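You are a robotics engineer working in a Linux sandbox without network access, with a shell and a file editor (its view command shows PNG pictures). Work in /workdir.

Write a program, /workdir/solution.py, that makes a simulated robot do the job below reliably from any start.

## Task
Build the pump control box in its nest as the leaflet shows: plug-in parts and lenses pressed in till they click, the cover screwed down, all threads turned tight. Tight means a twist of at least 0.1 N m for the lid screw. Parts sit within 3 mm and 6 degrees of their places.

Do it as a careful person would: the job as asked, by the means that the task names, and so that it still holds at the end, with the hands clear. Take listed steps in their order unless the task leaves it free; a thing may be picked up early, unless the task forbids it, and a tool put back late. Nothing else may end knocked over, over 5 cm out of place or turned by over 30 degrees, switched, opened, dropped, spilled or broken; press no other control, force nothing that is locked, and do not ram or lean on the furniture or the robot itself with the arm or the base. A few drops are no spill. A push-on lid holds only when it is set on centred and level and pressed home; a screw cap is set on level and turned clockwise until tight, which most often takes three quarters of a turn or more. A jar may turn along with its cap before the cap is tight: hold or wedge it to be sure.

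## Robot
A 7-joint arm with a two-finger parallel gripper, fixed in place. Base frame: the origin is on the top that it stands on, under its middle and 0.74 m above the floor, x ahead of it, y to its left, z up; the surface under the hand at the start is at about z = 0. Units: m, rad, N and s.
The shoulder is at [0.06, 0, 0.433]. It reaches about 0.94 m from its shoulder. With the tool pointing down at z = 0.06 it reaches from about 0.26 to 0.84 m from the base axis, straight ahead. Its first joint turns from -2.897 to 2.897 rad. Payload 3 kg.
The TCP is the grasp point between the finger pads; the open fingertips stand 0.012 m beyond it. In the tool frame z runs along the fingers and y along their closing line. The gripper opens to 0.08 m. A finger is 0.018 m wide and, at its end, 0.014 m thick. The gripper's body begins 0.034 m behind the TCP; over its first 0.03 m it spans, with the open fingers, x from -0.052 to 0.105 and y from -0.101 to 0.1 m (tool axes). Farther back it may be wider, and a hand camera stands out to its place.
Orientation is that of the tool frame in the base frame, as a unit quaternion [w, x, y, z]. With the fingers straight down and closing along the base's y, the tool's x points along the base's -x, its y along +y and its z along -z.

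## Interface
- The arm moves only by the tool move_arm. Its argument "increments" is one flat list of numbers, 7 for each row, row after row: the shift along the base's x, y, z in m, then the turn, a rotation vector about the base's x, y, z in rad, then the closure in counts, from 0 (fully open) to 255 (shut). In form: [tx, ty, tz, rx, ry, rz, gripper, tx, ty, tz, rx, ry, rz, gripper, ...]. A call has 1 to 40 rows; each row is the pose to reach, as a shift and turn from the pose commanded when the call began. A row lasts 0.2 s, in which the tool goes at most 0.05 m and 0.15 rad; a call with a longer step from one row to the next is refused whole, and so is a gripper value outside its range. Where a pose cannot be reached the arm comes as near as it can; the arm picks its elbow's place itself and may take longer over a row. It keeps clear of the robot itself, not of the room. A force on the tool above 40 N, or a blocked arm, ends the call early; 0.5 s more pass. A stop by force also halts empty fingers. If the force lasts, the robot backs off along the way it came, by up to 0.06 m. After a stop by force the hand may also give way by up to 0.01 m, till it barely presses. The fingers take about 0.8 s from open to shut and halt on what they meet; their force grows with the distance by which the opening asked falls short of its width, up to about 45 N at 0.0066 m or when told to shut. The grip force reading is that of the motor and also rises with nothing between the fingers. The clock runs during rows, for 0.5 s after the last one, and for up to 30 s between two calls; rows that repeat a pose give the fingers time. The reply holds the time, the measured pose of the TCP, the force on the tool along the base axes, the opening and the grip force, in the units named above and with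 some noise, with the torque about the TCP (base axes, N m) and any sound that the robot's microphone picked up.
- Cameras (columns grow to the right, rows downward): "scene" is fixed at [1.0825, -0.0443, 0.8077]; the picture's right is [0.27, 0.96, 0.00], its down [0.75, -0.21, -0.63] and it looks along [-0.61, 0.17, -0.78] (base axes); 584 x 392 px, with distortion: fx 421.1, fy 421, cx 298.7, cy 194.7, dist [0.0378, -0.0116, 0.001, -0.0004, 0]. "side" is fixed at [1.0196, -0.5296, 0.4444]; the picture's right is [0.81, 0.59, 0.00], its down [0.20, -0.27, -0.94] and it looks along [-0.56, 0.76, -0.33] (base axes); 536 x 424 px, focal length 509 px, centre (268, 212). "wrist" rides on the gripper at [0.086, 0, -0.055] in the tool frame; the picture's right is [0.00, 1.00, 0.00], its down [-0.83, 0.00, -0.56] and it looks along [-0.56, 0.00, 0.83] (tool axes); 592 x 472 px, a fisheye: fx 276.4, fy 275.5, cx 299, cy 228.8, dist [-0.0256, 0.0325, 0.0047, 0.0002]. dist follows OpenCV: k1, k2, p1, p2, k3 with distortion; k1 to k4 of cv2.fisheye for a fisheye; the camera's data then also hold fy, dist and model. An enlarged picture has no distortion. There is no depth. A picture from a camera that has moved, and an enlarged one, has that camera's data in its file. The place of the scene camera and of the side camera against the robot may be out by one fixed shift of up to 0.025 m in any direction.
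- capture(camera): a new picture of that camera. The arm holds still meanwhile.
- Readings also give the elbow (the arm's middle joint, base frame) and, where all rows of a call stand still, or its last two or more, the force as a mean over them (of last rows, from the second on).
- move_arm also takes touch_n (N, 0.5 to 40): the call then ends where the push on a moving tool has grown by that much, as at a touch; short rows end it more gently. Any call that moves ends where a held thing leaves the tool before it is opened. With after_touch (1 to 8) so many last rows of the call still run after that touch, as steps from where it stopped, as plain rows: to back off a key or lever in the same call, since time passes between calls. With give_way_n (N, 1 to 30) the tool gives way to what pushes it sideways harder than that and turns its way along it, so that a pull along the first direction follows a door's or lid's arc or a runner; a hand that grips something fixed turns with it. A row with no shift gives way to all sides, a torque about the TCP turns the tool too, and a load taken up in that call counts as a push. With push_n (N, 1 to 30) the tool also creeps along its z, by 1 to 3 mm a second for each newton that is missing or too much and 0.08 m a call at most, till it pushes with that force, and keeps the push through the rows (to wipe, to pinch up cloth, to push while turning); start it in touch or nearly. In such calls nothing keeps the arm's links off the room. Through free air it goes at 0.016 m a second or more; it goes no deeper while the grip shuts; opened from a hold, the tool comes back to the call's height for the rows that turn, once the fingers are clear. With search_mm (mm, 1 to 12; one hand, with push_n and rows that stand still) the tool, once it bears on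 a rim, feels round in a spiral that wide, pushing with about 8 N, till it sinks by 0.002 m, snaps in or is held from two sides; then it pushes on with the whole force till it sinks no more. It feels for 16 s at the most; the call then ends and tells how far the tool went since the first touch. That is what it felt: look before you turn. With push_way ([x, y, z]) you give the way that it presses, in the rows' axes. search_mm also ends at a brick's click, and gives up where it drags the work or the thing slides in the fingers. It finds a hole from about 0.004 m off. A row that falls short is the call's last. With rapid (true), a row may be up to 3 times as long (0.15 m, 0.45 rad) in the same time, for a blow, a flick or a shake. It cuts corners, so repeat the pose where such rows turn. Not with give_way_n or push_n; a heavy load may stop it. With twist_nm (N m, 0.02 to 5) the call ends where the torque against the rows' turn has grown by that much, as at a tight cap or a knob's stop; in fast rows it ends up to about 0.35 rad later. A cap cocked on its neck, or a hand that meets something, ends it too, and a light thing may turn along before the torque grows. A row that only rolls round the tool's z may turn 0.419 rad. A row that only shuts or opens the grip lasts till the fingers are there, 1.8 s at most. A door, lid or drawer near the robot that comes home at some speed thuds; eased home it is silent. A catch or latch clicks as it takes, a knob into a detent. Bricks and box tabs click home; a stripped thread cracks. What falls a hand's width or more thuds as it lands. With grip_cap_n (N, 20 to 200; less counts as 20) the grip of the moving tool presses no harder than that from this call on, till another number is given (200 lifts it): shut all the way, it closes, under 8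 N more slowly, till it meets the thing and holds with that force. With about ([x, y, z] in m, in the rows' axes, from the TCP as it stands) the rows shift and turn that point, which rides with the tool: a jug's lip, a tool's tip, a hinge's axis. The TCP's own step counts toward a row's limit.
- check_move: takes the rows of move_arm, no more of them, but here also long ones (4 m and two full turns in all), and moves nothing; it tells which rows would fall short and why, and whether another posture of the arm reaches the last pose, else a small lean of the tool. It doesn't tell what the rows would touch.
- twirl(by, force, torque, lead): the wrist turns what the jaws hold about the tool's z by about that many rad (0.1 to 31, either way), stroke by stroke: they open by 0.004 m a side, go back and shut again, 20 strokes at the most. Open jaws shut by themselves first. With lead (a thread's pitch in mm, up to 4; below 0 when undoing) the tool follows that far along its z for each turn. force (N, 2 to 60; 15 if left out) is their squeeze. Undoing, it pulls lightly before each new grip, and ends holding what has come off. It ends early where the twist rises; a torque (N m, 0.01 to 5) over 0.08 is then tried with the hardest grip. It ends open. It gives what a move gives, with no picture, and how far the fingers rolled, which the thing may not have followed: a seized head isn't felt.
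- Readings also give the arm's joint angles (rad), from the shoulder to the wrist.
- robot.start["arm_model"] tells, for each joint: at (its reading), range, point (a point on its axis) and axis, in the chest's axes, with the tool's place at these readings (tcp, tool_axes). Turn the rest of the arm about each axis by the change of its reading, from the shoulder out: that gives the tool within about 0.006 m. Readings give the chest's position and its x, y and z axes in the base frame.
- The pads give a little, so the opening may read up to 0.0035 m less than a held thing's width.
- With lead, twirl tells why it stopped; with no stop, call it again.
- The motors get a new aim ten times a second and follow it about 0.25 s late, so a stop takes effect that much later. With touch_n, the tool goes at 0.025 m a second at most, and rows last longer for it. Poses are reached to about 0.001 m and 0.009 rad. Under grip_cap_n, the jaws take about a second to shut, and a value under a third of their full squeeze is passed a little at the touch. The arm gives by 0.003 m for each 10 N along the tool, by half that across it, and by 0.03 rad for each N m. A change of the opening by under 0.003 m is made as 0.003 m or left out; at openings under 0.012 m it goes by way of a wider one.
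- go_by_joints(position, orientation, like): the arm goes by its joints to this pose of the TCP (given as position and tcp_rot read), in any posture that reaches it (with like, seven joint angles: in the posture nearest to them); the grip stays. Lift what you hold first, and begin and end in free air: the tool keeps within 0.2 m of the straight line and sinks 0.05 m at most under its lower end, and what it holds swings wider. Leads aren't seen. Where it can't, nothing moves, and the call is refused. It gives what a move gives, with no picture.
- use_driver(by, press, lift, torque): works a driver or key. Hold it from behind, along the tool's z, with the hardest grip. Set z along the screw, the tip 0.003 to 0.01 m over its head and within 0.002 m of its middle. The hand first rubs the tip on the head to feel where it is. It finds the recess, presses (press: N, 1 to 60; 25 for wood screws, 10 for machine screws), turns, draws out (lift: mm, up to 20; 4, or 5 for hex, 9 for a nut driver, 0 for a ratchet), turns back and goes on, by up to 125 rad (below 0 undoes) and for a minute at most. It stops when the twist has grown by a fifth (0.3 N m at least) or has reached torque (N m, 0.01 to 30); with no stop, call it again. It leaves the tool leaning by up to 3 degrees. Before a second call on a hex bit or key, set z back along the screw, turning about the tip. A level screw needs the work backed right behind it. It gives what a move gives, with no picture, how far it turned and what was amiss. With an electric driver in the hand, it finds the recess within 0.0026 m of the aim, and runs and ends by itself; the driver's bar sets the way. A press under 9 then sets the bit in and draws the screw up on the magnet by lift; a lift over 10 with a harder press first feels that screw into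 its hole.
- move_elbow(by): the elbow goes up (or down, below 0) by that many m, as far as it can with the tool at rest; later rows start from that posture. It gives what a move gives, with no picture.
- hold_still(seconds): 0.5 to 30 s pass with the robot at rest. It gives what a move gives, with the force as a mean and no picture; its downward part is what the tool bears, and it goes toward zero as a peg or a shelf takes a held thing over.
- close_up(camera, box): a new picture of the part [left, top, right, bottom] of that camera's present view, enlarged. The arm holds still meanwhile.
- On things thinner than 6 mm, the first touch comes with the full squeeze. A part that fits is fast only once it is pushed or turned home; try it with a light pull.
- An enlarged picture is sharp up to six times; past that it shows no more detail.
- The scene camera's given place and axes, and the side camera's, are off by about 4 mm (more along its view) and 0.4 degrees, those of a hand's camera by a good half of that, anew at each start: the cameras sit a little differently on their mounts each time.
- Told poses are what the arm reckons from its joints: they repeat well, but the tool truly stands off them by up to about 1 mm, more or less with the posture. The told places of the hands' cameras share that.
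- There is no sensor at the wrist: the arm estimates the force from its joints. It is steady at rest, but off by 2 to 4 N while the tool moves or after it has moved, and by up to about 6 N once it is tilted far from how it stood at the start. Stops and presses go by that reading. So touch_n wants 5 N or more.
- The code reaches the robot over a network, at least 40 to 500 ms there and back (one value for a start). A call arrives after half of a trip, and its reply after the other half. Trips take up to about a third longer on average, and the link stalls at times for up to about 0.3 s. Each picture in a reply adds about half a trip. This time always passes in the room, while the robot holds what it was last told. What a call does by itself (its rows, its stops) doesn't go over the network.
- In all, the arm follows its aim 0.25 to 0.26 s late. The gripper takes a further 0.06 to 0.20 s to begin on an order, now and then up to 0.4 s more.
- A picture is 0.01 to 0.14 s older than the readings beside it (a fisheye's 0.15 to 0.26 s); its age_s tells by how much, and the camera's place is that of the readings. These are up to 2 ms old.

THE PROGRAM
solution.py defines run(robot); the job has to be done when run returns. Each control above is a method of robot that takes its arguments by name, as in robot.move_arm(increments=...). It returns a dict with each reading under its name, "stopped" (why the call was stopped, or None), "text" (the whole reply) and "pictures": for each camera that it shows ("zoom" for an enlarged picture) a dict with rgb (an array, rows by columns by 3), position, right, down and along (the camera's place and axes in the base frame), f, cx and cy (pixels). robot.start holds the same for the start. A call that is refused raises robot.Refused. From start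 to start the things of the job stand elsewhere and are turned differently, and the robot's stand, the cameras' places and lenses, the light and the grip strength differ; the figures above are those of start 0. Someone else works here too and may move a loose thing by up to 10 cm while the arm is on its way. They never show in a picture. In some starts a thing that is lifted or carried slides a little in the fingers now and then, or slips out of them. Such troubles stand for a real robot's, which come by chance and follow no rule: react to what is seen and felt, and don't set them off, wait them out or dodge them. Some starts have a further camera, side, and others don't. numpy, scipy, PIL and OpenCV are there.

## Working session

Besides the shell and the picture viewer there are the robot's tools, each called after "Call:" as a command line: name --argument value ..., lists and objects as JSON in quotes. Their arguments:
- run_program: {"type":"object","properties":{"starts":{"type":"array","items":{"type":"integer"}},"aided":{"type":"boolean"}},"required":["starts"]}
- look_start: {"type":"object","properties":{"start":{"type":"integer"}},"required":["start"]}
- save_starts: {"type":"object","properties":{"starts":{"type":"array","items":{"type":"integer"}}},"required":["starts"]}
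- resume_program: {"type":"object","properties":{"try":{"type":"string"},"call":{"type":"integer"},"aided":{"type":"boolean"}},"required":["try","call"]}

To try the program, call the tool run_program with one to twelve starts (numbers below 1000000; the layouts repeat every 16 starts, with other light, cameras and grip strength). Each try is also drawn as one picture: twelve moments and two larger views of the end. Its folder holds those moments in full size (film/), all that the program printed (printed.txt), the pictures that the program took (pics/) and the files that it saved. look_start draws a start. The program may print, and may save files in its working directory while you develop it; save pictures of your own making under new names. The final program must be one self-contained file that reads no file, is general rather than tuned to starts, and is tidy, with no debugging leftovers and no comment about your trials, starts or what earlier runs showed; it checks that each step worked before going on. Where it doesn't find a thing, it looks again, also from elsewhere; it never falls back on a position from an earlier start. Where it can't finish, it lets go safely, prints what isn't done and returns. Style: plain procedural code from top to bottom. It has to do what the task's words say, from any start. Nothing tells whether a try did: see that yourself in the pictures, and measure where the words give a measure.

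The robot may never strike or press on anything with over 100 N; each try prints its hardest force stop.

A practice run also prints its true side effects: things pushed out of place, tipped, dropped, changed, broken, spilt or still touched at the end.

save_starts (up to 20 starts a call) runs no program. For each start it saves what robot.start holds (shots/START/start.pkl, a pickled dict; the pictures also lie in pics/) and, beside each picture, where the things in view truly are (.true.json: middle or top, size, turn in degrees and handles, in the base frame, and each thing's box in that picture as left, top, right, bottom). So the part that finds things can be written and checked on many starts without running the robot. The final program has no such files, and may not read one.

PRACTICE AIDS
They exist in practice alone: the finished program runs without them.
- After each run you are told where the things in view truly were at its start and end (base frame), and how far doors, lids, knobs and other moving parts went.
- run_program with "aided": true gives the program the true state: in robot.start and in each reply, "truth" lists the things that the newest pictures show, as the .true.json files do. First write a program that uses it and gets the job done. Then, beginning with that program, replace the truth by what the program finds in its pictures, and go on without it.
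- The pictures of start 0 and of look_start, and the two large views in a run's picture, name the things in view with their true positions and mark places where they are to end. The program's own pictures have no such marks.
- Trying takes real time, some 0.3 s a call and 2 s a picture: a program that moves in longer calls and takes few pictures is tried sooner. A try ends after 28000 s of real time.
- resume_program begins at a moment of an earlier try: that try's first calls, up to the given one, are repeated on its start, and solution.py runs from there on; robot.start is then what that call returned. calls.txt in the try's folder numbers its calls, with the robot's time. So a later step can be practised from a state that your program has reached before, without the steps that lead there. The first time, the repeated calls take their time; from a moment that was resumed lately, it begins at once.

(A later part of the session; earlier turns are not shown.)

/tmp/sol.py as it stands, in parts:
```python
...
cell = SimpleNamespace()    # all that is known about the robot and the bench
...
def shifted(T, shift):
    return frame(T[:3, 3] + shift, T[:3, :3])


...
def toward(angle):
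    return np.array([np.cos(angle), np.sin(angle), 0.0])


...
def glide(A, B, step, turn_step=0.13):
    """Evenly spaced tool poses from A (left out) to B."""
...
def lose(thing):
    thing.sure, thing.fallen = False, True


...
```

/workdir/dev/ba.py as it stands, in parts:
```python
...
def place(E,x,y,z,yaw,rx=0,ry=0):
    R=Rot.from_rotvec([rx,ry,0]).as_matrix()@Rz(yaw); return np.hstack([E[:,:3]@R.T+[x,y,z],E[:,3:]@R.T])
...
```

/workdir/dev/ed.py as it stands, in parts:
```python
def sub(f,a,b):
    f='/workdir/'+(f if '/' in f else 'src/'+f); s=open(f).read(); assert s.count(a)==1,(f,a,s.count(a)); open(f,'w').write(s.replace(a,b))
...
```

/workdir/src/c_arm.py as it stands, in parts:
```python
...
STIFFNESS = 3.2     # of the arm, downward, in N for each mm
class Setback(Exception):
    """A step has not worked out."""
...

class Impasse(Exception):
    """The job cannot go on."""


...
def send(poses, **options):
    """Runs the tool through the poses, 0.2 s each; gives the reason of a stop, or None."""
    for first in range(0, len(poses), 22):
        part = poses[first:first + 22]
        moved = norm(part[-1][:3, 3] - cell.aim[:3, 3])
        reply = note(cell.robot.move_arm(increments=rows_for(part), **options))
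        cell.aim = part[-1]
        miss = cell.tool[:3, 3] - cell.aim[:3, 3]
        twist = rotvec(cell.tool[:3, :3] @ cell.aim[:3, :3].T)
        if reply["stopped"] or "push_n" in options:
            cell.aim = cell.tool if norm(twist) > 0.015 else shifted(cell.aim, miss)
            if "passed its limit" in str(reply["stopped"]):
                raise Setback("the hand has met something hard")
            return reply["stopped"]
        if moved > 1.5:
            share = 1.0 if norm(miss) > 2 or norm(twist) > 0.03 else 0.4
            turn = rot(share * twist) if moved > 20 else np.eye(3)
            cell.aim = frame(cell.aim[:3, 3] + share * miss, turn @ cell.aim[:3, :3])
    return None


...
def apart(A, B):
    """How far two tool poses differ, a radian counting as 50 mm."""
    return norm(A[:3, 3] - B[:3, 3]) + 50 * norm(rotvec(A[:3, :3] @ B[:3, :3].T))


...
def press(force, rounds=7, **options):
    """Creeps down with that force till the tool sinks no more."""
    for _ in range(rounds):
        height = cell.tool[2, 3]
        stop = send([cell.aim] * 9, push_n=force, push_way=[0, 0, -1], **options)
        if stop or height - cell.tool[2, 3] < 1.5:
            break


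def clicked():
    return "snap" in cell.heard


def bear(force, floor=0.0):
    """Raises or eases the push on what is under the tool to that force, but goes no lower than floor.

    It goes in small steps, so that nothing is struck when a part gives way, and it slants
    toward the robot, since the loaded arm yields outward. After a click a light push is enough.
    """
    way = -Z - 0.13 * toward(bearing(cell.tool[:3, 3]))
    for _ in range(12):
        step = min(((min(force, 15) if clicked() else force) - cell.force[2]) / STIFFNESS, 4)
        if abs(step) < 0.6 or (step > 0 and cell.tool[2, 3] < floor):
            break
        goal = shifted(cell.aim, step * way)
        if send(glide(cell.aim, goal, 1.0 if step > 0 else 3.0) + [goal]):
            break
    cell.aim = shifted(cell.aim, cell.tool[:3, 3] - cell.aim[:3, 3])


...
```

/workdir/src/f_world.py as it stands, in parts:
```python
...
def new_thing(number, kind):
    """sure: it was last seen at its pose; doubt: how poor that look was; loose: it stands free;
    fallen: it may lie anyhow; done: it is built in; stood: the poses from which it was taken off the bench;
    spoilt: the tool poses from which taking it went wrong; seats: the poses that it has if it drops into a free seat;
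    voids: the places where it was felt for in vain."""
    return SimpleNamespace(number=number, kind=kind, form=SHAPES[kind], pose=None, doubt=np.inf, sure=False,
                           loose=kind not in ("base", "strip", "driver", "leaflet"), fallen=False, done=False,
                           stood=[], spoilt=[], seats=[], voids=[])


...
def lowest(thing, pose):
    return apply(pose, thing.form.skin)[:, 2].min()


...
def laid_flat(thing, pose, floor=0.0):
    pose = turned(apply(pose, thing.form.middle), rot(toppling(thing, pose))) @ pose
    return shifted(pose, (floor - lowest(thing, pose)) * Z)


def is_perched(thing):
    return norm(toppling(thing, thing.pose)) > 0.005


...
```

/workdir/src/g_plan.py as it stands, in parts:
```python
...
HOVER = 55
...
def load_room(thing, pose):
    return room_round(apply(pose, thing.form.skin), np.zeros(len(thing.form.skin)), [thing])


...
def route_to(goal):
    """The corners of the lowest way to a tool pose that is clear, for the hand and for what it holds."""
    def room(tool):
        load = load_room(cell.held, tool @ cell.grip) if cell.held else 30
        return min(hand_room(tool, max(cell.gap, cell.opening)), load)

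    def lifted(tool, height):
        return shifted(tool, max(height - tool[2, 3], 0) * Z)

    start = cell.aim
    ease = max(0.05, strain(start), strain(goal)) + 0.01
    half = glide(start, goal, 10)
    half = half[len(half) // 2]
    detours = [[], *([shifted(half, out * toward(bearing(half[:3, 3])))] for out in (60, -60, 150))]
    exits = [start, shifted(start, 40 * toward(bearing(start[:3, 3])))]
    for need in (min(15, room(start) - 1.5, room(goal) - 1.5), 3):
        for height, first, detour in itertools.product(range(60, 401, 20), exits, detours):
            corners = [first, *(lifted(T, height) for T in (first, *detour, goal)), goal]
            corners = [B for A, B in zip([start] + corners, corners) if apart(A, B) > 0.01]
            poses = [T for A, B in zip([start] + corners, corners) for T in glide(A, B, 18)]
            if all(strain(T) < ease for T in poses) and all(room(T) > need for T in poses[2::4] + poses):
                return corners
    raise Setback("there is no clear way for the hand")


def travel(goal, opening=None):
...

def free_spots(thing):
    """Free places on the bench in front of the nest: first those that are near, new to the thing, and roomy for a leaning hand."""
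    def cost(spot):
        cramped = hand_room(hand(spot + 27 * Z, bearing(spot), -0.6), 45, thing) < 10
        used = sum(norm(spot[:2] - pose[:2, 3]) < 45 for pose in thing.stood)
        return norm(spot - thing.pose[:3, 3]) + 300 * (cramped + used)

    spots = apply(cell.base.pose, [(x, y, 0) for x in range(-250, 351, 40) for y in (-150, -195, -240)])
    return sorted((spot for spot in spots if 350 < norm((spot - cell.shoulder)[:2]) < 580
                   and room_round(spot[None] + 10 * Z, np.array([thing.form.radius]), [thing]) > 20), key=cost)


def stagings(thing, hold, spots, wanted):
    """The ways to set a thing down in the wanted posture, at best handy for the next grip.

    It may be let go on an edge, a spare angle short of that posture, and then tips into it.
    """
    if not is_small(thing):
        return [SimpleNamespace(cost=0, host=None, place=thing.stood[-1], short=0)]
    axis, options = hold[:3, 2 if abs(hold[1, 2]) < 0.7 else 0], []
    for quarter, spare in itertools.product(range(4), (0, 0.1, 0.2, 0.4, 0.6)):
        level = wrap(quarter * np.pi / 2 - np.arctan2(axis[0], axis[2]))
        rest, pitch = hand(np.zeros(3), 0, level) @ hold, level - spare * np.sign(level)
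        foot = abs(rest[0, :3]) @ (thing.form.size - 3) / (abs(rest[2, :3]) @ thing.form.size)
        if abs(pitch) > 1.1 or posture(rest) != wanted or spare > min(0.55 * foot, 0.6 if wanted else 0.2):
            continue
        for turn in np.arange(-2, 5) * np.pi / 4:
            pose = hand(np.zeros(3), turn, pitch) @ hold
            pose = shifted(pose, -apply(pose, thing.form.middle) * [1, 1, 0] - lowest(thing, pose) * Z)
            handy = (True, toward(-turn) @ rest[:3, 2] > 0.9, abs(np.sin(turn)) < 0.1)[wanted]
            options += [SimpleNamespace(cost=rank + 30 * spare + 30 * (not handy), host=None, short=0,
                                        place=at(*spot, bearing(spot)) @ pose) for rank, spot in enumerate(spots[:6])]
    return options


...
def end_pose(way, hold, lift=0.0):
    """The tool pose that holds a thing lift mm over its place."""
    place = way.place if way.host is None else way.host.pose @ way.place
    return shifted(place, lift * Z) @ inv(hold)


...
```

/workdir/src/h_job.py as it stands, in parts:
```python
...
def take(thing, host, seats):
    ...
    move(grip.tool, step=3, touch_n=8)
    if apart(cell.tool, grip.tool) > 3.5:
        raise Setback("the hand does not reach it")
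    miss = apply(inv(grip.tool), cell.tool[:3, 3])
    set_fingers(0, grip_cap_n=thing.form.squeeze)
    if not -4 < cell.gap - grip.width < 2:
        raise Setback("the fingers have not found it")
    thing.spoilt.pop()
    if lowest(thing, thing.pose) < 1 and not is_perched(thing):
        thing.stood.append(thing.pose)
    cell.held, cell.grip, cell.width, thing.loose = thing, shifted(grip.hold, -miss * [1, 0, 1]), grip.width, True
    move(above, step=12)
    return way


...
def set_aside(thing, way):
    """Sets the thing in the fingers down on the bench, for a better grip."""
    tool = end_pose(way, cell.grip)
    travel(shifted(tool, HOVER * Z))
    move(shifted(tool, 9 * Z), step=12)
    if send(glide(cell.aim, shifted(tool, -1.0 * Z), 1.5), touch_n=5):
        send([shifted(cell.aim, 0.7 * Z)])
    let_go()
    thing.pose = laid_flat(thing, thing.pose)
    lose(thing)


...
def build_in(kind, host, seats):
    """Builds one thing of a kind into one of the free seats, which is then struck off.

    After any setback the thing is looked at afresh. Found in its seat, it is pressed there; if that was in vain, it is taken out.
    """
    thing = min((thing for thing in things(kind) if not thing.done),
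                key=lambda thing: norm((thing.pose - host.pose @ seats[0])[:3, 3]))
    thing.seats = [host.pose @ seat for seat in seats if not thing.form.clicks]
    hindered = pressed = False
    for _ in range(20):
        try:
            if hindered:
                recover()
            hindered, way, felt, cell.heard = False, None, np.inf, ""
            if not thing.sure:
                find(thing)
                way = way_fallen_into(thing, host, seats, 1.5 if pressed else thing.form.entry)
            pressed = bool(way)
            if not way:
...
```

```bash
cd /workdir; cat dev/ed.py; cat > /tmp/e1.py <<'EOF'
exec(open('/workdir/dev/ed.py').read())
sub('c_arm.py', '''class Impasse(Exception):''', '''class Bump(Setback):
    """The hand has met something hard."""


class Impasse(Exception):''')
sub('c_arm.py', 'raise Setback("the hand has met something hard")', 'raise Bump("the hand has met something hard")')
sub('c_arm.py', '''    for _ in range(rounds):
        height = cell.tool[2, 3]
        stop = send([cell.aim] * 9, push_n=force, push_way=[0, 0, -1], **options)
        if stop or height - cell.tool[2, 3] < 1.5:
            break
''', '''    with contextlib.suppress(Bump):
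        for _ in range(rounds):
            height = cell.tool[2, 3]
            stop = send([cell.aim] * 9, push_n=force, push_way=[0, 0, -1], **options)
            if stop or height - cell.tool[2, 3] < 1.5:
                break
''')
sub('c_arm.py', '''    for _ in range(12):
        step = min(((min(force, 15) if clicked() else force) - cell.force[2]) / STIFFNESS, 4)
        if abs(step) < 0.6 or (step > 0 and cell.tool[2, 3] < floor):
            break
        goal = shifted(cell.aim, step * way)
        if send(glide(cell.aim, goal, 1.0 if step > 0 else 3.0) + [goal]):
            break
''', '''    with contextlib.suppress(Bump):
        for _ in range(12):
            step = min(((min(force, 15) if clicked() else force) - cell.force[2]) / STIFFNESS, 4)
            if abs(step) < 0.6 or (step > 0 and cell.tool[2, 3] < floor):
                break
            goal = shifted(cell.aim, step * way)
            if send(glide(cell.aim, goal, 1.0 if step > 0 else 3.0) + [goal]):
                break
''')
sub('g_plan.py', '''    start = cell.aim
    ease =''', '''    def is_clear(tool, need):
        """Near a cramped end of the way less room will do."""
        return room(tool) > min(need, *(spare - 1.5 + 0.2 * apart(tool, end) for end, spare in ends))

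    start = cell.aim
    ends = [(start, room(start)), (goal, max(room(goal), 1))]
    ease =''')
sub('g_plan.py', 'for need in (min(15, room(start) - 1.5, room(goal) - 1.5), 3):', 'for need in (15, 5, min(room(start), 1) - 1.5):')
sub('g_plan.py', 'all(room(T) > need for T in poses[2::4] + poses)', 'all(is_clear(T, need) for T in poses[2::4] + poses)')
sub('g_plan.py', '''        return [SimpleNamespace(cost=0, host=None, place=thing.stood[-1], short=0)]
''', '''        places = [shifted(thing.stood[0], far * toward(angle)) for far in (10, 35, 60) for angle in range(6)]
        return [SimpleNamespace(cost=times_used(thing, place[:3, 3], 15), host=None, place=place, short=0) for place in places
                if all(load_room(thing, shifted(place, lift * Z)) > 5 for lift in (3, 30, HOVER, 90))]
''')
sub('g_plan.py', '''def free_spots(thing):''', '''def times_used(thing, spot, reach):
    return sum(norm(spot[:2] - pose[:2, 3]) < reach for pose in thing.stood)


def free_spots(thing):''')
sub('g_plan.py', '''        used = sum(norm(spot[:2] - pose[:2, 3]) < 45 for pose in thing.stood)
        return norm(spot - thing.pose[:3, 3]) + 300 * (cramped + used)''', '''        return norm(spot - thing.pose[:3, 3]) + 300 * (cramped + times_used(thing, spot, 45))''')
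sub('h_job.py', '''    if lowest(thing, thing.pose) < 1 and not is_perched(thing):
        thing.stood.append(thing.pose)
''', '''    thing.stood.append(laid_flat(thing, thing.pose))
''')
sub('h_job.py', '''    tool = end_pose(way, cell.grip)
    travel(shifted(tool, HOVER * Z))
''', '''    tool = end_pose(way, cell.grip)
    thing.stood.append(way.place)
    travel(shifted(tool, HOVER * Z))
''')
sub('f_world.py', 'stood: the poses from which it was taken off the bench;', 'stood: the poses on the bench that it has had or was to have;')
sub('h_job.py', '''    hindered = pressed = False
    for _ in range(20):
''', '''    hindered, pressed, troubles = False, False, 0
    while troubles < 20:
''')
EOF
python3 /tmp/e1.py; sed -n '/^def build_in/,/^def leaflet/p' src/h_job.py; cat /tmp/a.py
```

```text
def sub(f,a,b):
    f='/workdir/'+(f if '/' in f else 'src/'+f); s=open(f).read(); assert s.count(a)==1,(f,a,s.count(a)); open(f,'w').write(s.replace(a,b))
def cut(f,a,b,new):
    f='/workdir/'+(f if '/' in f else 'src/'+f); s=open(f).read(); i=s.index(a); j=s.index(b,i+1) if b else len(s); open(f,'w').write(s[:i]+new+s[j:])
def build_in(kind, host, seats):
    """Builds one thing of a kind into one of the free seats, which is then struck off.

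    After any setback the thing is looked at afresh. Found in its seat, it is pressed there; if that was in vain, it is taken out.
    """
    thing = min((thing for thing in things(kind) if not thing.done),
                key=lambda thing: norm((thing.pose - host.pose @ seats[0])[:3, 3]))
    thing.seats = [host.pose @ seat for seat in seats if not thing.form.clicks]
    hindered, pressed, troubles = False, False, 0
    while troubles < 20:
        try:
            if hindered:
                recover()
            hindered, way, felt, cell.heard = False, None, np.inf, ""
            if not thing.sure:
                find(thing)
                way = way_fallen_into(thing, host, seats, 1.5 if pressed else thing.form.entry)
            pressed = bool(way)
            if not way:
                way = take(thing, host, seats)
                if not way.host:
                    set_aside(thing, way)
                    continue
                felt = set_in(thing, way)
            make_fast(thing, host.pose @ way.place, felt)
            seats[:] = [seat for seat in seats if seat is not way.seat]
            return
        except Setback as trouble:
            print(f"{kind}: {trouble}")
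            hindered = True
            if thing is not cell.held:
                lose(thing)
    raise Impasse(f"the {kind} cannot be built in")


def leaflet_steps():
exec(open('/workdir/dev/pl.py').read())
seen=set()
for d in sorted(glob.glob('/workdir/runs/03[89]_start*')):
    lay=int(d.split('start')[1])%16
    ss=sorted(glob.glob(d+'/s[0-9]*.pkl'),key=lambda s:int(s.split('/s')[-1][:-4]))
    if lay in seen or not ss: continue
    seen.add(lay); put(pickle.load(open(ss[0],'rb'))); o=[]
    for k,h,seats in leaflet_steps():
        while seats:
            t=min((t for t in things(k) if not t.done),key=lambda t:norm((t.pose-h.pose@seats[0])[:3,3]))
            g,w=choose_grip(t,h,seats)
            if g is None or not w.host: o.append(f'{k}:{"NONE" if g is None else "staged"}{xyy(t.pose)[:2].round()}'); s=seats[0]; t.pose=h.pose@s
            else:
                s=w.seat
                if strain(backed(g.tool,HOVER))>-0.05: o.append(f'{k} near({strain(backed(g.tool,HOVER)):.2f},p{np.degrees(np.arcsin(g.tool[2,0])):.0f})')
                t.pose=h.pose@w.place
            t.done=True; seats[:]=[x for x in seats if x is not s]
    print(lay,d[-11:],o,flush=True)
```

```bash
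cd /workdir; cat > /tmp/e2.py <<'EOF'
exec(open('/workdir/dev/ed.py').read())
sub('h_job.py', '''    hindered, pressed, troubles = False, False, 0
    while troubles < 20:
''', '''    hindered, pressed, bumps = False, False, 0
    for _ in range(20):
''')
sub('h_job.py', '''            hindered = True
            if thing is not cell.held:
                lose(thing)
''', '''            hindered, bumps = True, bumps + isinstance(trouble, Bump)
            if thing is not cell.held:
                lose(thing)
            if bumps > 3:
                break
''')
EOF
python3 /tmp/e2.py; sh dev/mk.sh; cat dev/pl.py; time python3 /tmp/a.py
```

```text
1894 solution.py
exec(open('/workdir/dev/off.py').read())
import glob
def show(r,t):
    if r[0] is None: print(t.kind,'none'); return
    g,w=r; e=end_pose(w,g.hold)
    print(t.kind,xyy(t.pose).round(),'yaw %.0f pitch %.0f w %.0f d %.0f open %.0f'%(np.degrees(heading(-g.tool[:3,0])),np.degrees(np.arcsin(g.tool[2,0])),g.width,g.depth,g.opening),'askew',g.rough,'final',bool(w.host),'room pick %.1f put %.1f'%(hand_room(g.tool,g.opening,t),hand_room(e,release_width(g.width),t)),'put yaw %.0f'%np.degrees(heading(-e[:3,0])), g.hold[:3,3].round(1))
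def plan(run,n):
    put(pickle.load(open(f'{rundir(run)}/s{n:03d}.pkl','rb')))

    for k,h,seats in leaflet_steps():
        seats=[s for s in seats if not any(t.done and norm((t.pose - h.pose @ s)[:3, 3]) < 10 for t in things(k))]
        if seats:
            t=min((t for t in things(k) if not t.done),key=lambda t:norm((t.pose-h.pose@seats[0])[:3,3])); t0=time.time(); show(choose_grip(t,h,seats),t); print('   %.1fs'%(time.time()-t0)); return t,h,seats
2 038_start34 ['grommet:staged[190. 126.]']
3 038_start35 []
4 038_start36 ['grommet:staged[170. 148.]']
6 038_start38 ['grommet:staged[171. 180.]', 'fuse:staged[829. 148.]']
7 038_start39 ['capacitor:staged[781. 247.]', 'fuse:staged[825. 157.]']
8 038_start40 ['fuse:staged[ 717. -414.]']
9 038_start41 ['grommet near(-0.01,p-20)', 'capacitor:staged[788. 358.]', 'cover:NONE[-11. 270.]']
10 038_start42 ['grommet:staged[206. 142.]', 'grommet:staged[192.  89.]', 'capacitor:staged[791. 351.]', 'fuse:staged[870. 183.]']
11 038_start43 ['grommet near(-0.03,p20)', 'grommet:staged[180.  90.]', 'fuse:staged[805. 192.]']
12 038_start44 ['fuse:staged[865. 174.]', 'cover:NONE[ -8. 318.]']
14 038_start46 ['grommet:staged[218.  47.]', 'board near(-0.05,p10)', 'fuse near(-0.05,p-28)', 'fuse:staged[ 711. -419.]']
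15 038_start47 ['grommet:staged[230. -58.]', 'grommet:staged[226.  20.]', 'module:staged[ 768. -242.]', 'fuse:staged[ 668. -506.]']
0 039_start48 ['grommet:staged[177.  57.]', 'fuse:staged[861. 190.]']
1 039_start49 ['grommet near(-0.02,p10)', 'fuse:staged[ 711. -452.]']
5 039_start53 ['fuse:staged[790. 209.]']
real	1m47.144s
user	1m46.393s
sys	0m0.852s
```

Call:
run_program --starts '[83,84,85,86,87,88,89,90,91,92,93,94]'

```text
start 83: the program ran to its end; ended at 1178 s after 676 calls; force stops 0; side effects: none; picture: runs/042_start83/film.png
truly, at the start (base frame, m): cable grommet middle [0.331, 0.12, 0.009], turned -1.0 degrees; cable grommet middle [0.262, 0.087, 0.009], turned -30.0 degrees; cable grommet middle [0.222, 0.139, 0.009], turned -12.0 degrees; control board middle [0.212, 0.284, 0.014], turned -11.0 degrees; control box cover middle [-0.023, 0.39, 0.029], turned 24.0 degrees; mains plug middle [0.648, 0.156, 0.013], turned -4.0 degrees; motor plug middle [0.624, 0.107, 0.013], turned -19.0 degrees; sensor plug middle [0.751, 0.213, 0.013], turned 6.0 degrees; fuse carrier middle [0.724, 0.13, 0.012], turned -35.0 degrees; fuse carrier middle [0.851, 0.092, 0.012], turned 39.0 degrees; motor relay middle [0.628, 0.258, 0.018], turned -24.0 degrees; program module middle [0.699, 0.247, 0.016], turned 33.0 degrees; plug-in capacitor middle [0.782, 0.128, 0.022], turned -25.0 degrees; green lamp lens middle [0.625, 0.3, 0.014], turned 0.0 degrees; red lamp lens middle [0.67, 0.3, 0.014], turned 0.0 degrees; lid screw middle [0.715, 0.3, 0.016], turned 0.0 degrees
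truly, at the end (base frame, m): cable grommet middle [0.404, 0.19, 0.023], turned 0.0 degrees; cable grommet middle [0.45, 0.19, 0.023], turned 0.0 degrees; cable grommet middle [0.496, 0.19, 0.023], turned 180.0 degrees; control board middle [0.45, 0.273, 0.034], turned 0.0 degrees; control box cover middle [0.45, 0.265, 0.061], turned 0.0 degrees; mains plug middle [0.404, 0.233, 0.035], turned 0.0 degrees; motor plug middle [0.45, 0.233, 0.035], turned 0.0 degrees; sensor plug middle [0.496, 0.232, 0.035], turned -1.0 degrees; fuse carrier middle [0.496, 0.268, 0.034], turned 0.0 degrees; fuse carrier middle [0.404, 0.269, 0.034], turned 0.0 degrees; motor relay middle [0.496, 0.306, 0.04], turned 0.0 degrees; program module middle [0.45, 0.309, 0.038], turned 0.0 degrees; plug-in capacitor middle [0.404, 0.305, 0.044], turned 1.0 degrees; green lamp lens middle [0.424, 0.217, 0.078], turned -1.0 degrees; red lamp lens middle [0.476, 0.217, 0.078], turned 0.0 degrees; lid screw middle [0.364, 0.265, 0.066], turned 4.0 degrees
real 1506 c676 The box is built.

start 84: the program ran to its end; ended at 1353 s after 698 calls; force stops 0; side effects: none; picture: runs/042_start84/film.png
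truly, at the start (base frame, m): cable grommet middle [0.383, 0.137, 0.009], turned -7.0 degrees; cable grommet middle [0.233, 0.204, 0.009], turned 1.0 degrees; cable grommet middle [0.171, 0.149, 0.009], turned -26.0 degrees; control board middle [0.213, 0.302, 0.014], turned 0.0 degrees; control box cover middle [-0.033, 0.328, 0.029], turned -39.0 degrees; mains plug middle [0.607, 0.259, 0.013], turned 16.0 degrees; motor plug middle [0.573, 0.069, 0.013], turned -8.0 degrees; sensor plug middle [0.752, 0.187, 0.013], turned -44.0 degrees; fuse carrier middle [0.681, 0.197, 0.012], turned -10.0 degrees; fuse carrier middle [0.825, 0.125, 0.012], turned -4.0 degrees; motor relay middle [0.657, 0.346, 0.018], turned -21.0 degrees; program module middle [0.727, 0.328, 0.016], turned -6.0 degrees; plug-in capacitor middle [0.657, 0.119, 0.022], turned -16.0 degrees; green lamp lens middle [0.625, 0.3, 0.014], turned 0.0 degrees; red lamp lens middle [0.67, 0.3, 0.014], turned 0.0 degrees; lid screw middle [0.715, 0.3, 0.016], turned 0.0 degrees
truly, at the end (base frame, m): cable grommet middle [0.404, 0.191, 0.023], turned 0.0 degrees; cable grommet middle [0.449, 0.191, 0.023], turned 0.0 degrees; cable grommet middle [0.496, 0.191, 0.023], turned 0.0 degrees; control board middle [0.45, 0.274, 0.034], turned 0.0 degrees; control box cover middle [0.45, 0.266, 0.061], turned 0.0 degrees; mains plug middle [0.404, 0.234, 0.035], turned 0.0 degrees; motor plug middle [0.449, 0.234, 0.035], turned 0.0 degrees; sensor plug middle [0.496, 0.234, 0.035], turned 0.0 degrees; fuse carrier middle [0.496, 0.27, 0.034], turned 0.0 degrees; fuse carrier middle [0.404, 0.27, 0.034], turned -180.0 degrees; motor relay middle [0.496, 0.308, 0.04], turned 0.0 degrees; program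 module middle [0.45, 0.31, 0.038], turned 0.0 degrees; plug-in capacitor middle [0.404, 0.306, 0.044], turned 21.0 degrees; green lamp lens middle [0.424, 0.217, 0.078], turned 0.0 degrees; red lamp lens middle [0.476, 0.218, 0.078], turned 0.0 degrees; lid screw middle [0.364, 0.265, 0.066], turned 6.0 degrees
real 1747 c86 grommet: the fingers have not found it | c698 The box is built.

start 85: the program ran to its end; ended at 1667 s after 805 calls; force stops 0; side effects: none; picture: runs/042_start85/film.png
truly, at the start (base frame, m): cable grommet middle [0.355, 0.112, 0.009], turned -39.0 degrees; cable grommet middle [0.215, 0.258, 0.009], turned 2.0 degrees; cable grommet middle [0.238, 0.21, 0.009], turned 13.0 degrees; control board middle [0.227, 0.343, 0.014], turned 2.0 degrees; control box cover middle [-0.011, 0.399, 0.029], turned -5.0 degrees; mains plug middle [0.666, 0.2, 0.013], turned 28.0 degrees; motor plug middle [0.547, 0.114, 0.013], turned -41.0 degrees; sensor plug middle [0.675, 0.252, 0.013], turned 30.0 degrees; fuse carrier middle [0.788, 0.209, 0.012], turned -33.0 degrees; fuse carrier middle [0.87, 0.163, 0.012], turned 25.0 degrees; motor relay middle [0.61, 0.253, 0.018], turned -20.0 degrees; program module middle [0.725, 0.238, 0.016], turned -18.0 degrees; plug-in capacitor middle [0.628, 0.139, 0.022], turned 24.0 degrees; green lamp lens middle [0.625, 0.3, 0.014], turned 0.0 degrees; red lamp lens middle [0.67, 0.3, 0.014], turned 0.0 degrees; lid screw middle [0.715, 0.3, 0.016], turned 0.0 degrees
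truly, at the end (base frame, m): cable grommet middle [0.403, 0.19, 0.023], turned 0.0 degrees; cable grommet middle [0.495, 0.19, 0.023], turned 0.0 degrees; cable grommet middle [0.449, 0.19, 0.023], turned 0.0 degrees; control board middle [0.449, 0.272, 0.034], turned 0.0 degrees; control box cover middle [0.449, 0.264, 0.061], turned 0.0 degrees; mains plug middle [0.403, 0.232, 0.035], turned 0.0 degrees; motor plug middle [0.449, 0.232, 0.035], turned 180.0 degrees; sensor plug middle [0.495, 0.232, 0.035], turned 0.0 degrees; fuse carrier middle [0.495, 0.268, 0.034], turned 0.0 degrees; fuse carrier middle [0.403, 0.268, 0.034], turned 180.0 degrees; motor relay middle [0.495, 0.306, 0.04], turned 0.0 degrees; program module middle [0.449, 0.308, 0.038], turned 0.0 degrees; plug-in capacitor middle [0.403, 0.304, 0.044], turned -41.0 degrees; green lamp lens middle [0.423, 0.216, 0.078], turned 1.0 degrees; red lamp lens middle [0.475, 0.216, 0.078], turned 0.0 degrees; lid screw middle [0.364, 0.265, 0.066], turned -1.0 degrees
real 1997 c191 capacitor: stopped in row 5: the held thing left the tool; the command | c390 motor plug: stopped in row 5: the held thing left the tool; the comman | c805 The box is built.

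start 86: the program ran to its end; ended at 2134 s after 901 calls; force stops 1, the hardest at 40 N; side effects: none; picture: runs/042_start86/film.png
truly, at the start (base frame, m): cable grommet middle [0.336, 0.089, 0.009], turned 22.0 degrees; cable grommet middle [0.247, 0.167, 0.009], turned -6.0 degrees; cable grommet middle [0.17, 0.181, 0.009], turned 17.0 degrees; control board middle [0.209, 0.278, 0.014], turned 8.0 degrees; control box cover middle [-0.031, 0.375, 0.029], turned 18.0 degrees; mains plug middle [0.529, 0.07, 0.013], turned 38.0 degrees; motor plug middle [0.674, 0.083, 0.013], turned 29.0 degrees; sensor plug middle [0.75, 0.098, 0.013], turned 24.0 degrees; fuse carrier middle [0.832, 0.102, 0.012], turned -35.0 degrees; fuse carrier middle [0.827, 0.149, 0.012], turned -15.0 degrees; motor relay middle [0.622, 0.225, 0.018], turned 3.0 degrees; program module middle [0.699, 0.359, 0.016], turned 34.0 degrees; plug-in capacitor middle [0.629, 0.127, 0.022], turned 0.0 degrees; green lamp lens middle [0.625, 0.3, 0.014], turned -3.0 degrees; red lamp lens middle [0.67, 0.3, 0.014], turned 0.0 degrees; lid screw middle [0.715, 0.3, 0.016], turned 0.0 degrees
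truly, at the end (base frame, m): cable grommet middle [0.404, 0.191, 0.023], turned 0.0 degrees; cable grommet middle [0.45, 0.19, 0.023], turned 0.0 degrees; cable grommet middle [0.496, 0.191, 0.023], turned 0.0 degrees; control board middle [0.45, 0.273, 0.034], turned 0.0 degrees; control box cover middle [0.45, 0.265, 0.061], turned 0.0 degrees; mains plug middle [0.404, 0.233, 0.035], turned 0.0 degrees; motor plug middle [0.449, 0.233, 0.035], turned -1.0 degrees; sensor plug middle [0.495, 0.233, 0.035], turned 0.0 degrees; fuse carrier middle [0.404, 0.269, 0.034], turned 180.0 degrees; fuse carrier middle [0.496, 0.269, 0.034], turned 0.0 degrees; motor relay middle [0.496, 0.307, 0.04], turned 0.0 degrees; program module middle [0.45, 0.309, 0.038], turned 180.0 degrees; plug-in capacitor middle [0.404, 0.305, 0.044], turned 35.0 degrees; green lamp lens middle [0.424, 0.217, 0.078], turned -1.0 degrees; red lamp lens middle [0.476, 0.217, 0.078], turned 0.0 degrees; lid screw middle [0.364, 0.265, 0.066], turned -90.0 degrees
real 2695 c440 screw: stopped in row 15: the held thing left the tool; the commanded  | c462 screw: the fingers have not found it | c483 screw: the fingers have not found it | c505 screw: the fingers have not found it | c526 screw: the fingers have not found it | c586 screw: the fingers have not found it | c607 screw: the hand has met something hard | c901 The box is built.

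start 87: the program ran to its end; ended at 2749 s after 1110 calls; force stops 0; side effects: none; picture: runs/042_start87/film.png
truly, at the start (base frame, m): cable grommet middle [0.335, 0.146, 0.009], turned -10.0 degrees; cable grommet middle [0.318, 0.102, 0.009], turned 12.0 degrees; cable grommet middle [0.228, 0.086, 0.009], turned 21.0 degrees; control board middle [0.214, 0.299, 0.014], turned 2.0 degrees; control box cover middle [-0.01, 0.375, 0.029], turned -21.0 degrees; mains plug middle [0.604, 0.132, 0.013], turned 14.0 degrees; motor plug middle [0.673, 0.167, 0.013], turned -10.0 degrees; sensor plug middle [0.751, 0.143, 0.013], turned -2.0 degrees; fuse carrier middle [0.824, 0.158, 0.012], turned -21.0 degrees; fuse carrier middle [0.74, 0.173, 0.012], turned 11.0 degrees; motor relay middle [0.544, 0.112, 0.018], turned 24.0 degrees; program module middle [0.684, 0.24, 0.016], turned -19.0 degrees; plug-in capacitor middle [0.781, 0.247, 0.022], turned -32.0 degrees; green lamp lens middle [0.625, 0.3, 0.014], turned 0.0 degrees; red lamp lens middle [0.67, 0.3, 0.014], turned 0.0 degrees; lid screw middle [0.715, 0.3, 0.016], turned 0.0 degrees
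truly, at the end (base frame, m): cable grommet middle [0.404, 0.191, 0.023], turned 0.0 degrees; cable grommet middle [0.45, 0.19, 0.023], turned 0.0 degrees; cable grommet middle [0.496, 0.19, 0.023], turned 180.0 degrees; control board middle [0.45, 0.273, 0.034], turned 0.0 degrees; control box cover middle [0.45, 0.265, 0.061], turned 0.0 degrees; mains plug middle [0.404, 0.233, 0.035], turned 0.0 degrees; motor plug middle [0.45, 0.233, 0.035], turned 0.0 degrees; sensor plug middle [0.496, 0.232, 0.035], turned 0.0 degrees; fuse carrier middle [0.496, 0.268, 0.034], turned 0.0 degrees; fuse carrier middle [0.405, 0.269, 0.034], turned 180.0 degrees; motor relay middle [0.497, 0.306, 0.04], turned 0.0 degrees; program module middle [0.45, 0.309, 0.038], turned -1.0 degrees; plug-in capacitor middle [0.405, 0.305, 0.044], turned -9.0 degrees; green lamp lens middle [0.424, 0.217, 0.078], turned 0.0 degrees; red lamp lens middle [0.476, 0.217, 0.078], turned 1.0 degrees; lid screw middle [0.364, 0.265, 0.066], turned 1.0 degrees
real 3080 c109 grommet: stopped in row 16: the held thing left the tool; the commande | c133 grommet: stopped in row 3: the held thing left the tool; the commanded | c212 grommet: stopped in row 6: the held thing left the tool; the commanded | c404 grommet: stopped in row 22: the held thing left the tool; the commande | c426 grommet: stopped in row 6: the held thing left the tool; the commanded | c528 board: stopped in row 5: the held thing left the tool; the commanded p | c1110 The box is built.

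start 88: the program ran to its end; ended at 1451 s after 694 calls; force stops 1, the hardest at 40 N; side effects: none; picture: runs/042_start88/film.png
truly, at the start (base frame, m): cable grommet middle [0.293, -0.174, 0.009], turned -65.0 degrees; cable grommet middle [0.248, -0.069, 0.009], turned -49.0 degrees; cable grommet middle [0.255, 0.043, 0.009], turned -3.0 degrees; control board middle [0.364, 0.073, 0.014], turned -52.0 degrees; control box cover middle [0.261, 0.265, 0.029], turned -41.0 degrees; mains plug middle [0.507, -0.338, 0.013], turned -34.0 degrees; motor plug middle [0.551, -0.365, 0.013], turned -30.0 degrees; sensor plug middle [0.734, -0.363, 0.013], turned -23.0 degrees; fuse carrier middle [0.629, -0.459, 0.012], turned -88.0 degrees; fuse carrier middle [0.719, -0.414, 0.012], turned -9.0 degrees; motor relay middle [0.478, -0.292, 0.018], turned -43.0 degrees; program module middle [0.647, -0.302, 0.016], turned -25.0 degrees; plug-in capacitor middle [0.711, -0.204, 0.022], turned -32.0 degrees; green lamp lens middle [0.654, -0.23, 0.014], turned -45.0 degrees; red lamp lens middle [0.686, -0.261, 0.014], turned -45.0 degrees; lid screw middle [0.718, -0.293, 0.016], turned -45.0 degrees
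truly, at the end (base frame, m): cable grommet middle [0.421, -0.15, 0.023], turned -45.0 degrees; cable grommet middle [0.453, -0.183, 0.023], turned -45.0 degrees; cable grommet middle [0.485, -0.216, 0.023], turned 135.0 degrees; control board middle [0.512, -0.124, 0.034], turned -45.0 degrees; control box cover middle [0.506, -0.131, 0.061], turned -45.0 degrees; mains plug middle [0.451, -0.12, 0.035], turned -45.0 degrees; motor plug middle [0.484, -0.153, 0.035], turned -45.0 degrees; sensor plug middle [0.516, -0.185, 0.035], turned -45.0 degrees; fuse carrier middle [0.541, -0.16, 0.034], turned -45.0 degrees; fuse carrier middle [0.476, -0.094, 0.034], turned 135.0 degrees; motor relay middle [0.568, -0.133, 0.04], turned -45.0 degrees; program module middle [0.537, -0.099, 0.038], turned -45.0 degrees; plug-in capacitor middle [0.502, -0.069, 0.044], turned -17.0 degrees; green lamp lens middle [0.453, -0.146, 0.078], turned -45.0 degrees; red lamp lens middle [0.49, -0.183, 0.078], turned -45.0 degrees; lid screw middle [0.445, -0.07, 0.066], turned -56.0 degrees
real 1794 c386 cover: the hand has met something hard | c694 The box is built.

start 89: the program ran to its end; ended at 1081 s after 465 calls; force stops 4, the hardest at 68 N; side effects: none; picture: runs/042_start89/film.png
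truly, at the start (base frame, m): cable grommet middle [0.268, 0.185, 0.009], turned -31.0 degrees; cable grommet middle [0.327, 0.115, 0.009], turned -20.0 degrees; cable grommet middle [0.213, 0.103, 0.009], turned -8.0 degrees; control board middle [0.201, 0.287, 0.014], turned -12.0 degrees; control box cover middle [-0.012, 0.269, 0.029], turned 7.0 degrees; mains plug middle [0.647, 0.182, 0.013], turned -17.0 degrees; motor plug middle [0.586, 0.055, 0.013], turned -30.0 degrees; sensor plug middle [0.74, 0.264, 0.013], turned -3.0 degrees; fuse carrier middle [0.721, 0.134, 0.012], turned -24.0 degrees; fuse carrier middle [0.845, 0.185, 0.012], turned 18.0 degrees; motor relay middle [0.622, 0.231, 0.018], turned 7.0 degrees; program module middle [0.742, 0.232, 0.016], turned 1.0 degrees; plug-in capacitor middle [0.789, 0.357, 0.022], turned 6.0 degrees; green lamp lens middle [0.625, 0.3, 0.014], turned 0.0 degrees; red lamp lens middle [0.67, 0.3, 0.014], turned 0.0 degrees; lid screw middle [0.715, 0.3, 0.016], turned 0.0 degrees
truly, at the end (base frame, m): cable grommet middle [0.45, 0.19, 0.023], turned 0.0 degrees; cable grommet middle [0.404, 0.19, 0.023], turned 0.0 degrees; cable grommet middle [0.495, 0.19, 0.023], turned -180.0 degrees; control board middle [0.449, 0.272, 0.034], turned 0.0 degrees; control box cover middle [-0.009, 0.285, 0.029], turned 7.0 degrees; mains plug middle [0.403, 0.232, 0.035], turned 0.0 degrees; motor plug middle [0.449, 0.232, 0.035], turned 0.0 degrees; sensor plug middle [0.495, 0.232, 0.035], turned 0.0 degrees; fuse carrier middle [0.495, 0.268, 0.034], turned 0.0 degrees; fuse carrier middle [0.403, 0.268, 0.034], turned 180.0 degrees; motor relay middle [0.495, 0.306, 0.04], turned 0.0 degrees; program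 module middle [0.449, 0.308, 0.038], turned 0.0 degrees; plug-in capacitor middle [0.403, 0.304, 0.044], turned 34.0 degrees; green lamp lens middle [0.625, 0.3, 0.014], turned 0.0 degrees; red lamp lens middle [0.67, 0.3, 0.014], turned 0.0 degrees; lid screw middle [0.715, 0.3, 0.016], turned 0.0 degrees
real 1140 c394 cover: the hand has met something hard | c414 cover: the hand has met something hard | c436 cover: the hand has met something hard | c463 cover: the hand has met something hard | c463 Stopped: the cover cannot be built in. Not built in: cover, screw, scr

start 90: the program ran to its end; ended at 2844 s after 1137 calls; force stops 0; side effects: none; picture: runs/042_start90/film.png
truly, at the start (base frame, m): cable grommet middle [0.337, 0.103, 0.009], turned 12.0 degrees; cable grommet middle [0.208, 0.143, 0.009], turned -31.0 degrees; cable grommet middle [0.194, 0.09, 0.009], turned 24.0 degrees; control board middle [0.212, 0.276, 0.014], turned 8.0 degrees; control box cover middle [-0.038, 0.345, 0.029], turned 11.0 degrees; mains plug middle [0.517, 0.142, 0.013], turned 12.0 degrees; motor plug middle [0.584, 0.067, 0.013], turned 26.0 degrees; sensor plug middle [0.636, 0.12, 0.013], turned 31.0 degrees; fuse carrier middle [0.739, 0.101, 0.012], turned -38.0 degrees; fuse carrier middle [0.87, 0.184, 0.012], turned -24.0 degrees; motor relay middle [0.61, 0.234, 0.018], turned -26.0 degrees; program module middle [0.684, 0.149, 0.016], turned 19.0 degrees; plug-in capacitor middle [0.793, 0.352, 0.022], turned -8.0 degrees; green lamp lens middle [0.625, 0.3, 0.014], turned 0.0 degrees; red lamp lens middle [0.67, 0.3, 0.014], turned 0.0 degrees; lid screw middle [0.715, 0.3, 0.016], turned 0.0 degrees
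truly, at the end (base frame, m): cable grommet middle [0.405, 0.19, 0.023], turned 0.0 degrees; cable grommet middle [0.451, 0.19, 0.023], turned 0.0 degrees; cable grommet middle [0.496, 0.19, 0.023], turned 0.0 degrees; control board middle [0.451, 0.272, 0.034], turned 0.0 degrees; control box cover middle [0.451, 0.264, 0.061], turned 0.0 degrees; mains plug middle [0.405, 0.232, 0.035], turned 0.0 degrees; motor plug middle [0.45, 0.232, 0.035], turned 0.0 degrees; sensor plug middle [0.496, 0.232, 0.035], turned 0.0 degrees; fuse carrier middle [0.496, 0.268, 0.035], turned 0.0 degrees; fuse carrier middle [0.405, 0.268, 0.034], turned -180.0 degrees; motor relay middle [0.496, 0.306, 0.04], turned 0.0 degrees; program module middle [0.45, 0.308, 0.038], turned 0.0 degrees; plug-in capacitor middle [0.405, 0.304, 0.044], turned 80.0 degrees; green lamp lens middle [0.425, 0.216, 0.078], turned -1.0 degrees; red lamp lens middle [0.477, 0.216, 0.078], turned 3.0 degrees; lid screw middle [0.364, 0.265, 0.066], turned 2.0 degrees
real 3297 c118 grommet: stopped in row 5: the held thing left the tool; the commanded | c553 capacitor: stopped in row 5: the held thing left the tool; the command | c1137 The box is built.

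start 91: the program ran to its end; ended at 1173 s after 665 calls; force stops 0; side effects: none; picture: runs/042_start91/film.png
truly, at the start (base frame, m): cable grommet middle [0.281, 0.125, 0.009], turned -25.0 degrees; cable grommet middle [0.237, 0.062, 0.009], turned -19.0 degrees; cable grommet middle [0.18, 0.093, 0.009], turned -25.0 degrees; control board middle [0.222, 0.303, 0.014], turned -1.0 degrees; control box cover middle [-0.008, 0.364, 0.029], turned 18.0 degrees; mains plug middle [0.606, 0.155, 0.013], turned -20.0 degrees; motor plug middle [0.636, 0.258, 0.013], turned 20.0 degrees; sensor plug middle [0.712, 0.139, 0.013], turned -22.0 degrees; fuse carrier middle [0.72, 0.232, 0.012], turned 20.0 degrees; fuse carrier middle [0.804, 0.193, 0.012], turned -23.0 degrees; motor relay middle [0.569, 0.114, 0.018], turned -22.0 degrees; program module middle [0.671, 0.178, 0.016], turned -15.0 degrees; plug-in capacitor middle [0.729, 0.346, 0.022], turned 35.0 degrees; green lamp lens middle [0.625, 0.3, 0.014], turned 0.0 degrees; red lamp lens middle [0.67, 0.3, 0.014], turned 0.0 degrees; lid screw middle [0.715, 0.3, 0.016], turned 0.0 degrees
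truly, at the end (base frame, m): cable grommet middle [0.403, 0.19, 0.023], turned 0.0 degrees; cable grommet middle [0.449, 0.19, 0.023], turned 0.0 degrees; cable grommet middle [0.495, 0.19, 0.023], turned 0.0 degrees; control board middle [0.45, 0.273, 0.034], turned 0.0 degrees; control box cover middle [0.449, 0.265, 0.061], turned 0.0 degrees; mains plug middle [0.403, 0.233, 0.035], turned 0.0 degrees; motor plug middle [0.45, 0.233, 0.035], turned 0.0 degrees; sensor plug middle [0.496, 0.233, 0.035], turned 0.0 degrees; fuse carrier middle [0.495, 0.269, 0.034], turned 0.0 degrees; fuse carrier middle [0.404, 0.269, 0.034], turned 0.0 degrees; motor relay middle [0.496, 0.307, 0.04], turned 0.0 degrees; program module middle [0.449, 0.309, 0.038], turned 0.0 degrees; plug-in capacitor middle [0.404, 0.305, 0.044], turned 56.0 degrees; green lamp lens middle [0.423, 0.217, 0.078], turned -1.0 degrees; red lamp lens middle [0.475, 0.217, 0.078], turned 0.0 degrees; lid screw middle [0.364, 0.265, 0.066], turned 6.0 degrees
real 1489 c665 The box is built.

start 92: the program ran to its end; ended at 1374 s after 750 calls; force stops 0; side effects: none; picture: runs/042_start92/film.png
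truly, at the start (base frame, m): cable grommet middle [0.351, 0.127, 0.009], turned -4.0 degrees; cable grommet middle [0.234, 0.156, 0.009], turned 20.0 degrees; cable grommet middle [0.274, 0.081, 0.009], turned 10.0 degrees; control board middle [0.212, 0.284, 0.014], turned -9.0 degrees; control box cover middle [-0.009, 0.318, 0.029], turned 12.0 degrees; mains plug middle [0.565, 0.071, 0.013], turned 17.0 degrees; motor plug middle [0.616, 0.056, 0.013], turned 0.0 degrees; sensor plug middle [0.709, 0.215, 0.013], turned -27.0 degrees; fuse carrier middle [0.714, 0.068, 0.012], turned -19.0 degrees; fuse carrier middle [0.864, 0.174, 0.012], turned -7.0 degrees; motor relay middle [0.626, 0.144, 0.018], turned 31.0 degrees; program module middle [0.613, 0.235, 0.016], turned -15.0 degrees; plug-in capacitor middle [0.757, 0.12, 0.022], turned -24.0 degrees; green lamp lens middle [0.625, 0.3, 0.014], turned 0.0 degrees; red lamp lens middle [0.671, 0.3, 0.014], turned 1.0 degrees; lid screw middle [0.715, 0.3, 0.016], turned 0.0 degrees
truly, at the end (base frame, m): cable grommet middle [0.403, 0.191, 0.023], turned 0.0 degrees; cable grommet middle [0.495, 0.19, 0.023], turned 180.0 degrees; cable grommet middle [0.449, 0.19, 0.023], turned 0.0 degrees; control board middle [0.449, 0.273, 0.034], turned 0.0 degrees; control box cover middle [0.45, 0.265, 0.061], turned 0.0 degrees; mains plug middle [0.403, 0.233, 0.035], turned 0.0 degrees; motor plug middle [0.449, 0.233, 0.035], turned 0.0 degrees; sensor plug middle [0.495, 0.233, 0.035], turned 0.0 degrees; fuse carrier middle [0.495, 0.269, 0.034], turned 0.0 degrees; fuse carrier middle [0.404, 0.269, 0.034], turned -180.0 degrees; motor relay middle [0.495, 0.307, 0.04], turned 0.0 degrees; program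 module middle [0.45, 0.309, 0.038], turned 0.0 degrees; plug-in capacitor middle [0.403, 0.305, 0.044], turned 14.0 degrees; green lamp lens middle [0.423, 0.217, 0.078], turned 0.0 degrees; red lamp lens middle [0.475, 0.217, 0.078], turned 1.0 degrees; lid screw middle [0.364, 0.265, 0.066], turned 6.0 degrees
real 1845 c288 fuse: stopped in row 6: the held thing left the tool; the commanded po | c750 The box is built.

start 93: the program ran to its end; ended at 1493 s after 790 calls; force stops 0; side effects: none; picture: runs/042_start93/film.png
truly, at the start (base frame, m): cable grommet middle [0.291, 0.109, 0.009], turned 29.0 degrees; cable grommet middle [0.336, 0.127, 0.009], turned -12.0 degrees; cable grommet middle [0.204, 0.1, 0.009], turned 41.0 degrees; control board middle [0.203, 0.305, 0.014], turned -2.0 degrees; control box cover middle [-0.039, 0.303, 0.029], turned 26.0 degrees; mains plug middle [0.537, 0.075, 0.013], turned -1.0 degrees; motor plug middle [0.596, 0.091, 0.013], turned -14.0 degrees; sensor plug middle [0.671, 0.263, 0.013], turned 32.0 degrees; fuse carrier middle [0.701, 0.052, 0.012], turned 26.0 degrees; fuse carrier middle [0.878, 0.187, 0.012], turned 8.0 degrees; motor relay middle [0.606, 0.355, 0.018], turned 13.0 degrees; program module middle [0.73, 0.352, 0.016], turned 17.0 degrees; plug-in capacitor middle [0.776, 0.148, 0.022], turned 0.0 degrees; green lamp lens middle [0.625, 0.3, 0.014], turned 0.0 degrees; red lamp lens middle [0.67, 0.3, 0.014], turned 0.0 degrees; lid screw middle [0.715, 0.3, 0.016], turned 0.0 degrees
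truly, at the end (base frame, m): cable grommet middle [0.45, 0.191, 0.023], turned 0.0 degrees; cable grommet middle [0.403, 0.191, 0.023], turned 0.0 degrees; cable grommet middle [0.496, 0.191, 0.023], turned 0.0 degrees; control board middle [0.45, 0.274, 0.034], turned 0.0 degrees; control box cover middle [0.45, 0.265, 0.061], turned 0.0 degrees; mains plug middle [0.404, 0.234, 0.035], turned 0.0 degrees; motor plug middle [0.45, 0.234, 0.035], turned 0.0 degrees; sensor plug middle [0.496, 0.234, 0.035], turned 0.0 degrees; fuse carrier middle [0.496, 0.27, 0.035], turned 0.0 degrees; fuse carrier middle [0.404, 0.27, 0.034], turned -180.0 degrees; motor relay middle [0.496, 0.308, 0.04], turned 180.0 degrees; program module middle [0.45, 0.31, 0.038], turned 0.0 degrees; plug-in capacitor middle [0.404, 0.306, 0.044], turned 37.0 degrees; green lamp lens middle [0.424, 0.218, 0.078], turned 3.0 degrees; red lamp lens middle [0.476, 0.217, 0.078], turned 1.0 degrees; lid screw middle [0.364, 0.266, 0.066], turned 3.0 degrees
real 1903 c188 relay: stopped in row 7: the held thing left the tool; the commanded p | c790 The box is built.

start 94: the program ran to its end; ended at 1340 s after 708 calls; force stops 0; side effects: none; picture: runs/042_start94/film.png
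truly, at the start (base frame, m): cable grommet middle [0.24, -0.146, 0.009], turned -32.0 degrees; cable grommet middle [0.217, 0.048, 0.009], turned -56.0 degrees; cable grommet middle [0.357, 0.094, 0.009], turned -13.0 degrees; control board middle [0.245, 0.14, 0.014], turned -43.0 degrees; control box cover middle [0.137, 0.33, 0.029], turned -60.0 degrees; mains plug middle [0.489, -0.251, 0.013], turned -34.0 degrees; motor plug middle [0.554, -0.179, 0.013], turned -54.0 degrees; sensor plug middle [0.481, -0.311, 0.013], turned -55.0 degrees; fuse carrier middle [0.664, -0.3, 0.012], turned -76.0 degrees; fuse carrier middle [0.711, -0.419, 0.012], turned -35.0 degrees; motor relay middle [0.376, -0.211, 0.018], turned -65.0 degrees; program module middle [0.539, -0.215, 0.016], turned -20.0 degrees; plug-in capacitor middle [0.535, -0.343, 0.022], turned -42.0 degrees; green lamp lens middle [0.583, -0.159, 0.014], turned -45.0 degrees; red lamp lens middle [0.615, -0.191, 0.014], turned -45.0 degrees; lid screw middle [0.647, -0.223, 0.016], turned -45.0 degrees
truly, at the end (base frame, m): cable grommet middle [0.349, -0.08, 0.023], turned -45.0 degrees; cable grommet middle [0.414, -0.145, 0.023], turned -45.0 degrees; cable grommet middle [0.382, -0.113, 0.023], turned -45.0 degrees; control board middle [0.44, -0.054, 0.034], turned -45.0 degrees; control box cover middle [0.434, -0.06, 0.061], turned -45.0 degrees; mains plug middle [0.379, -0.05, 0.035], turned -45.0 degrees; motor plug middle [0.411, -0.082, 0.035], turned -45.0 degrees; sensor plug middle [0.444, -0.115, 0.035], turned -45.0 degrees; fuse carrier middle [0.47, -0.09, 0.034], turned 136.0 degrees; fuse carrier middle [0.405, -0.025, 0.034], turned -45.0 degrees; motor relay middle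 [0.496, -0.063, 0.04], turned -45.0 degrees; program module middle [0.466, -0.029, 0.039], turned -45.0 degrees; plug-in capacitor middle [0.43, 0.001, 0.044], turned -11.0 degrees; green lamp lens middle [0.382, -0.076, 0.078], turned -45.0 degrees; red lamp lens middle [0.419, -0.112, 0.078], turned -45.0 degrees; lid screw middle [0.374, 0.001, 0.066], turned -53.0 degrees
real 1643 c708 The box is built.
```

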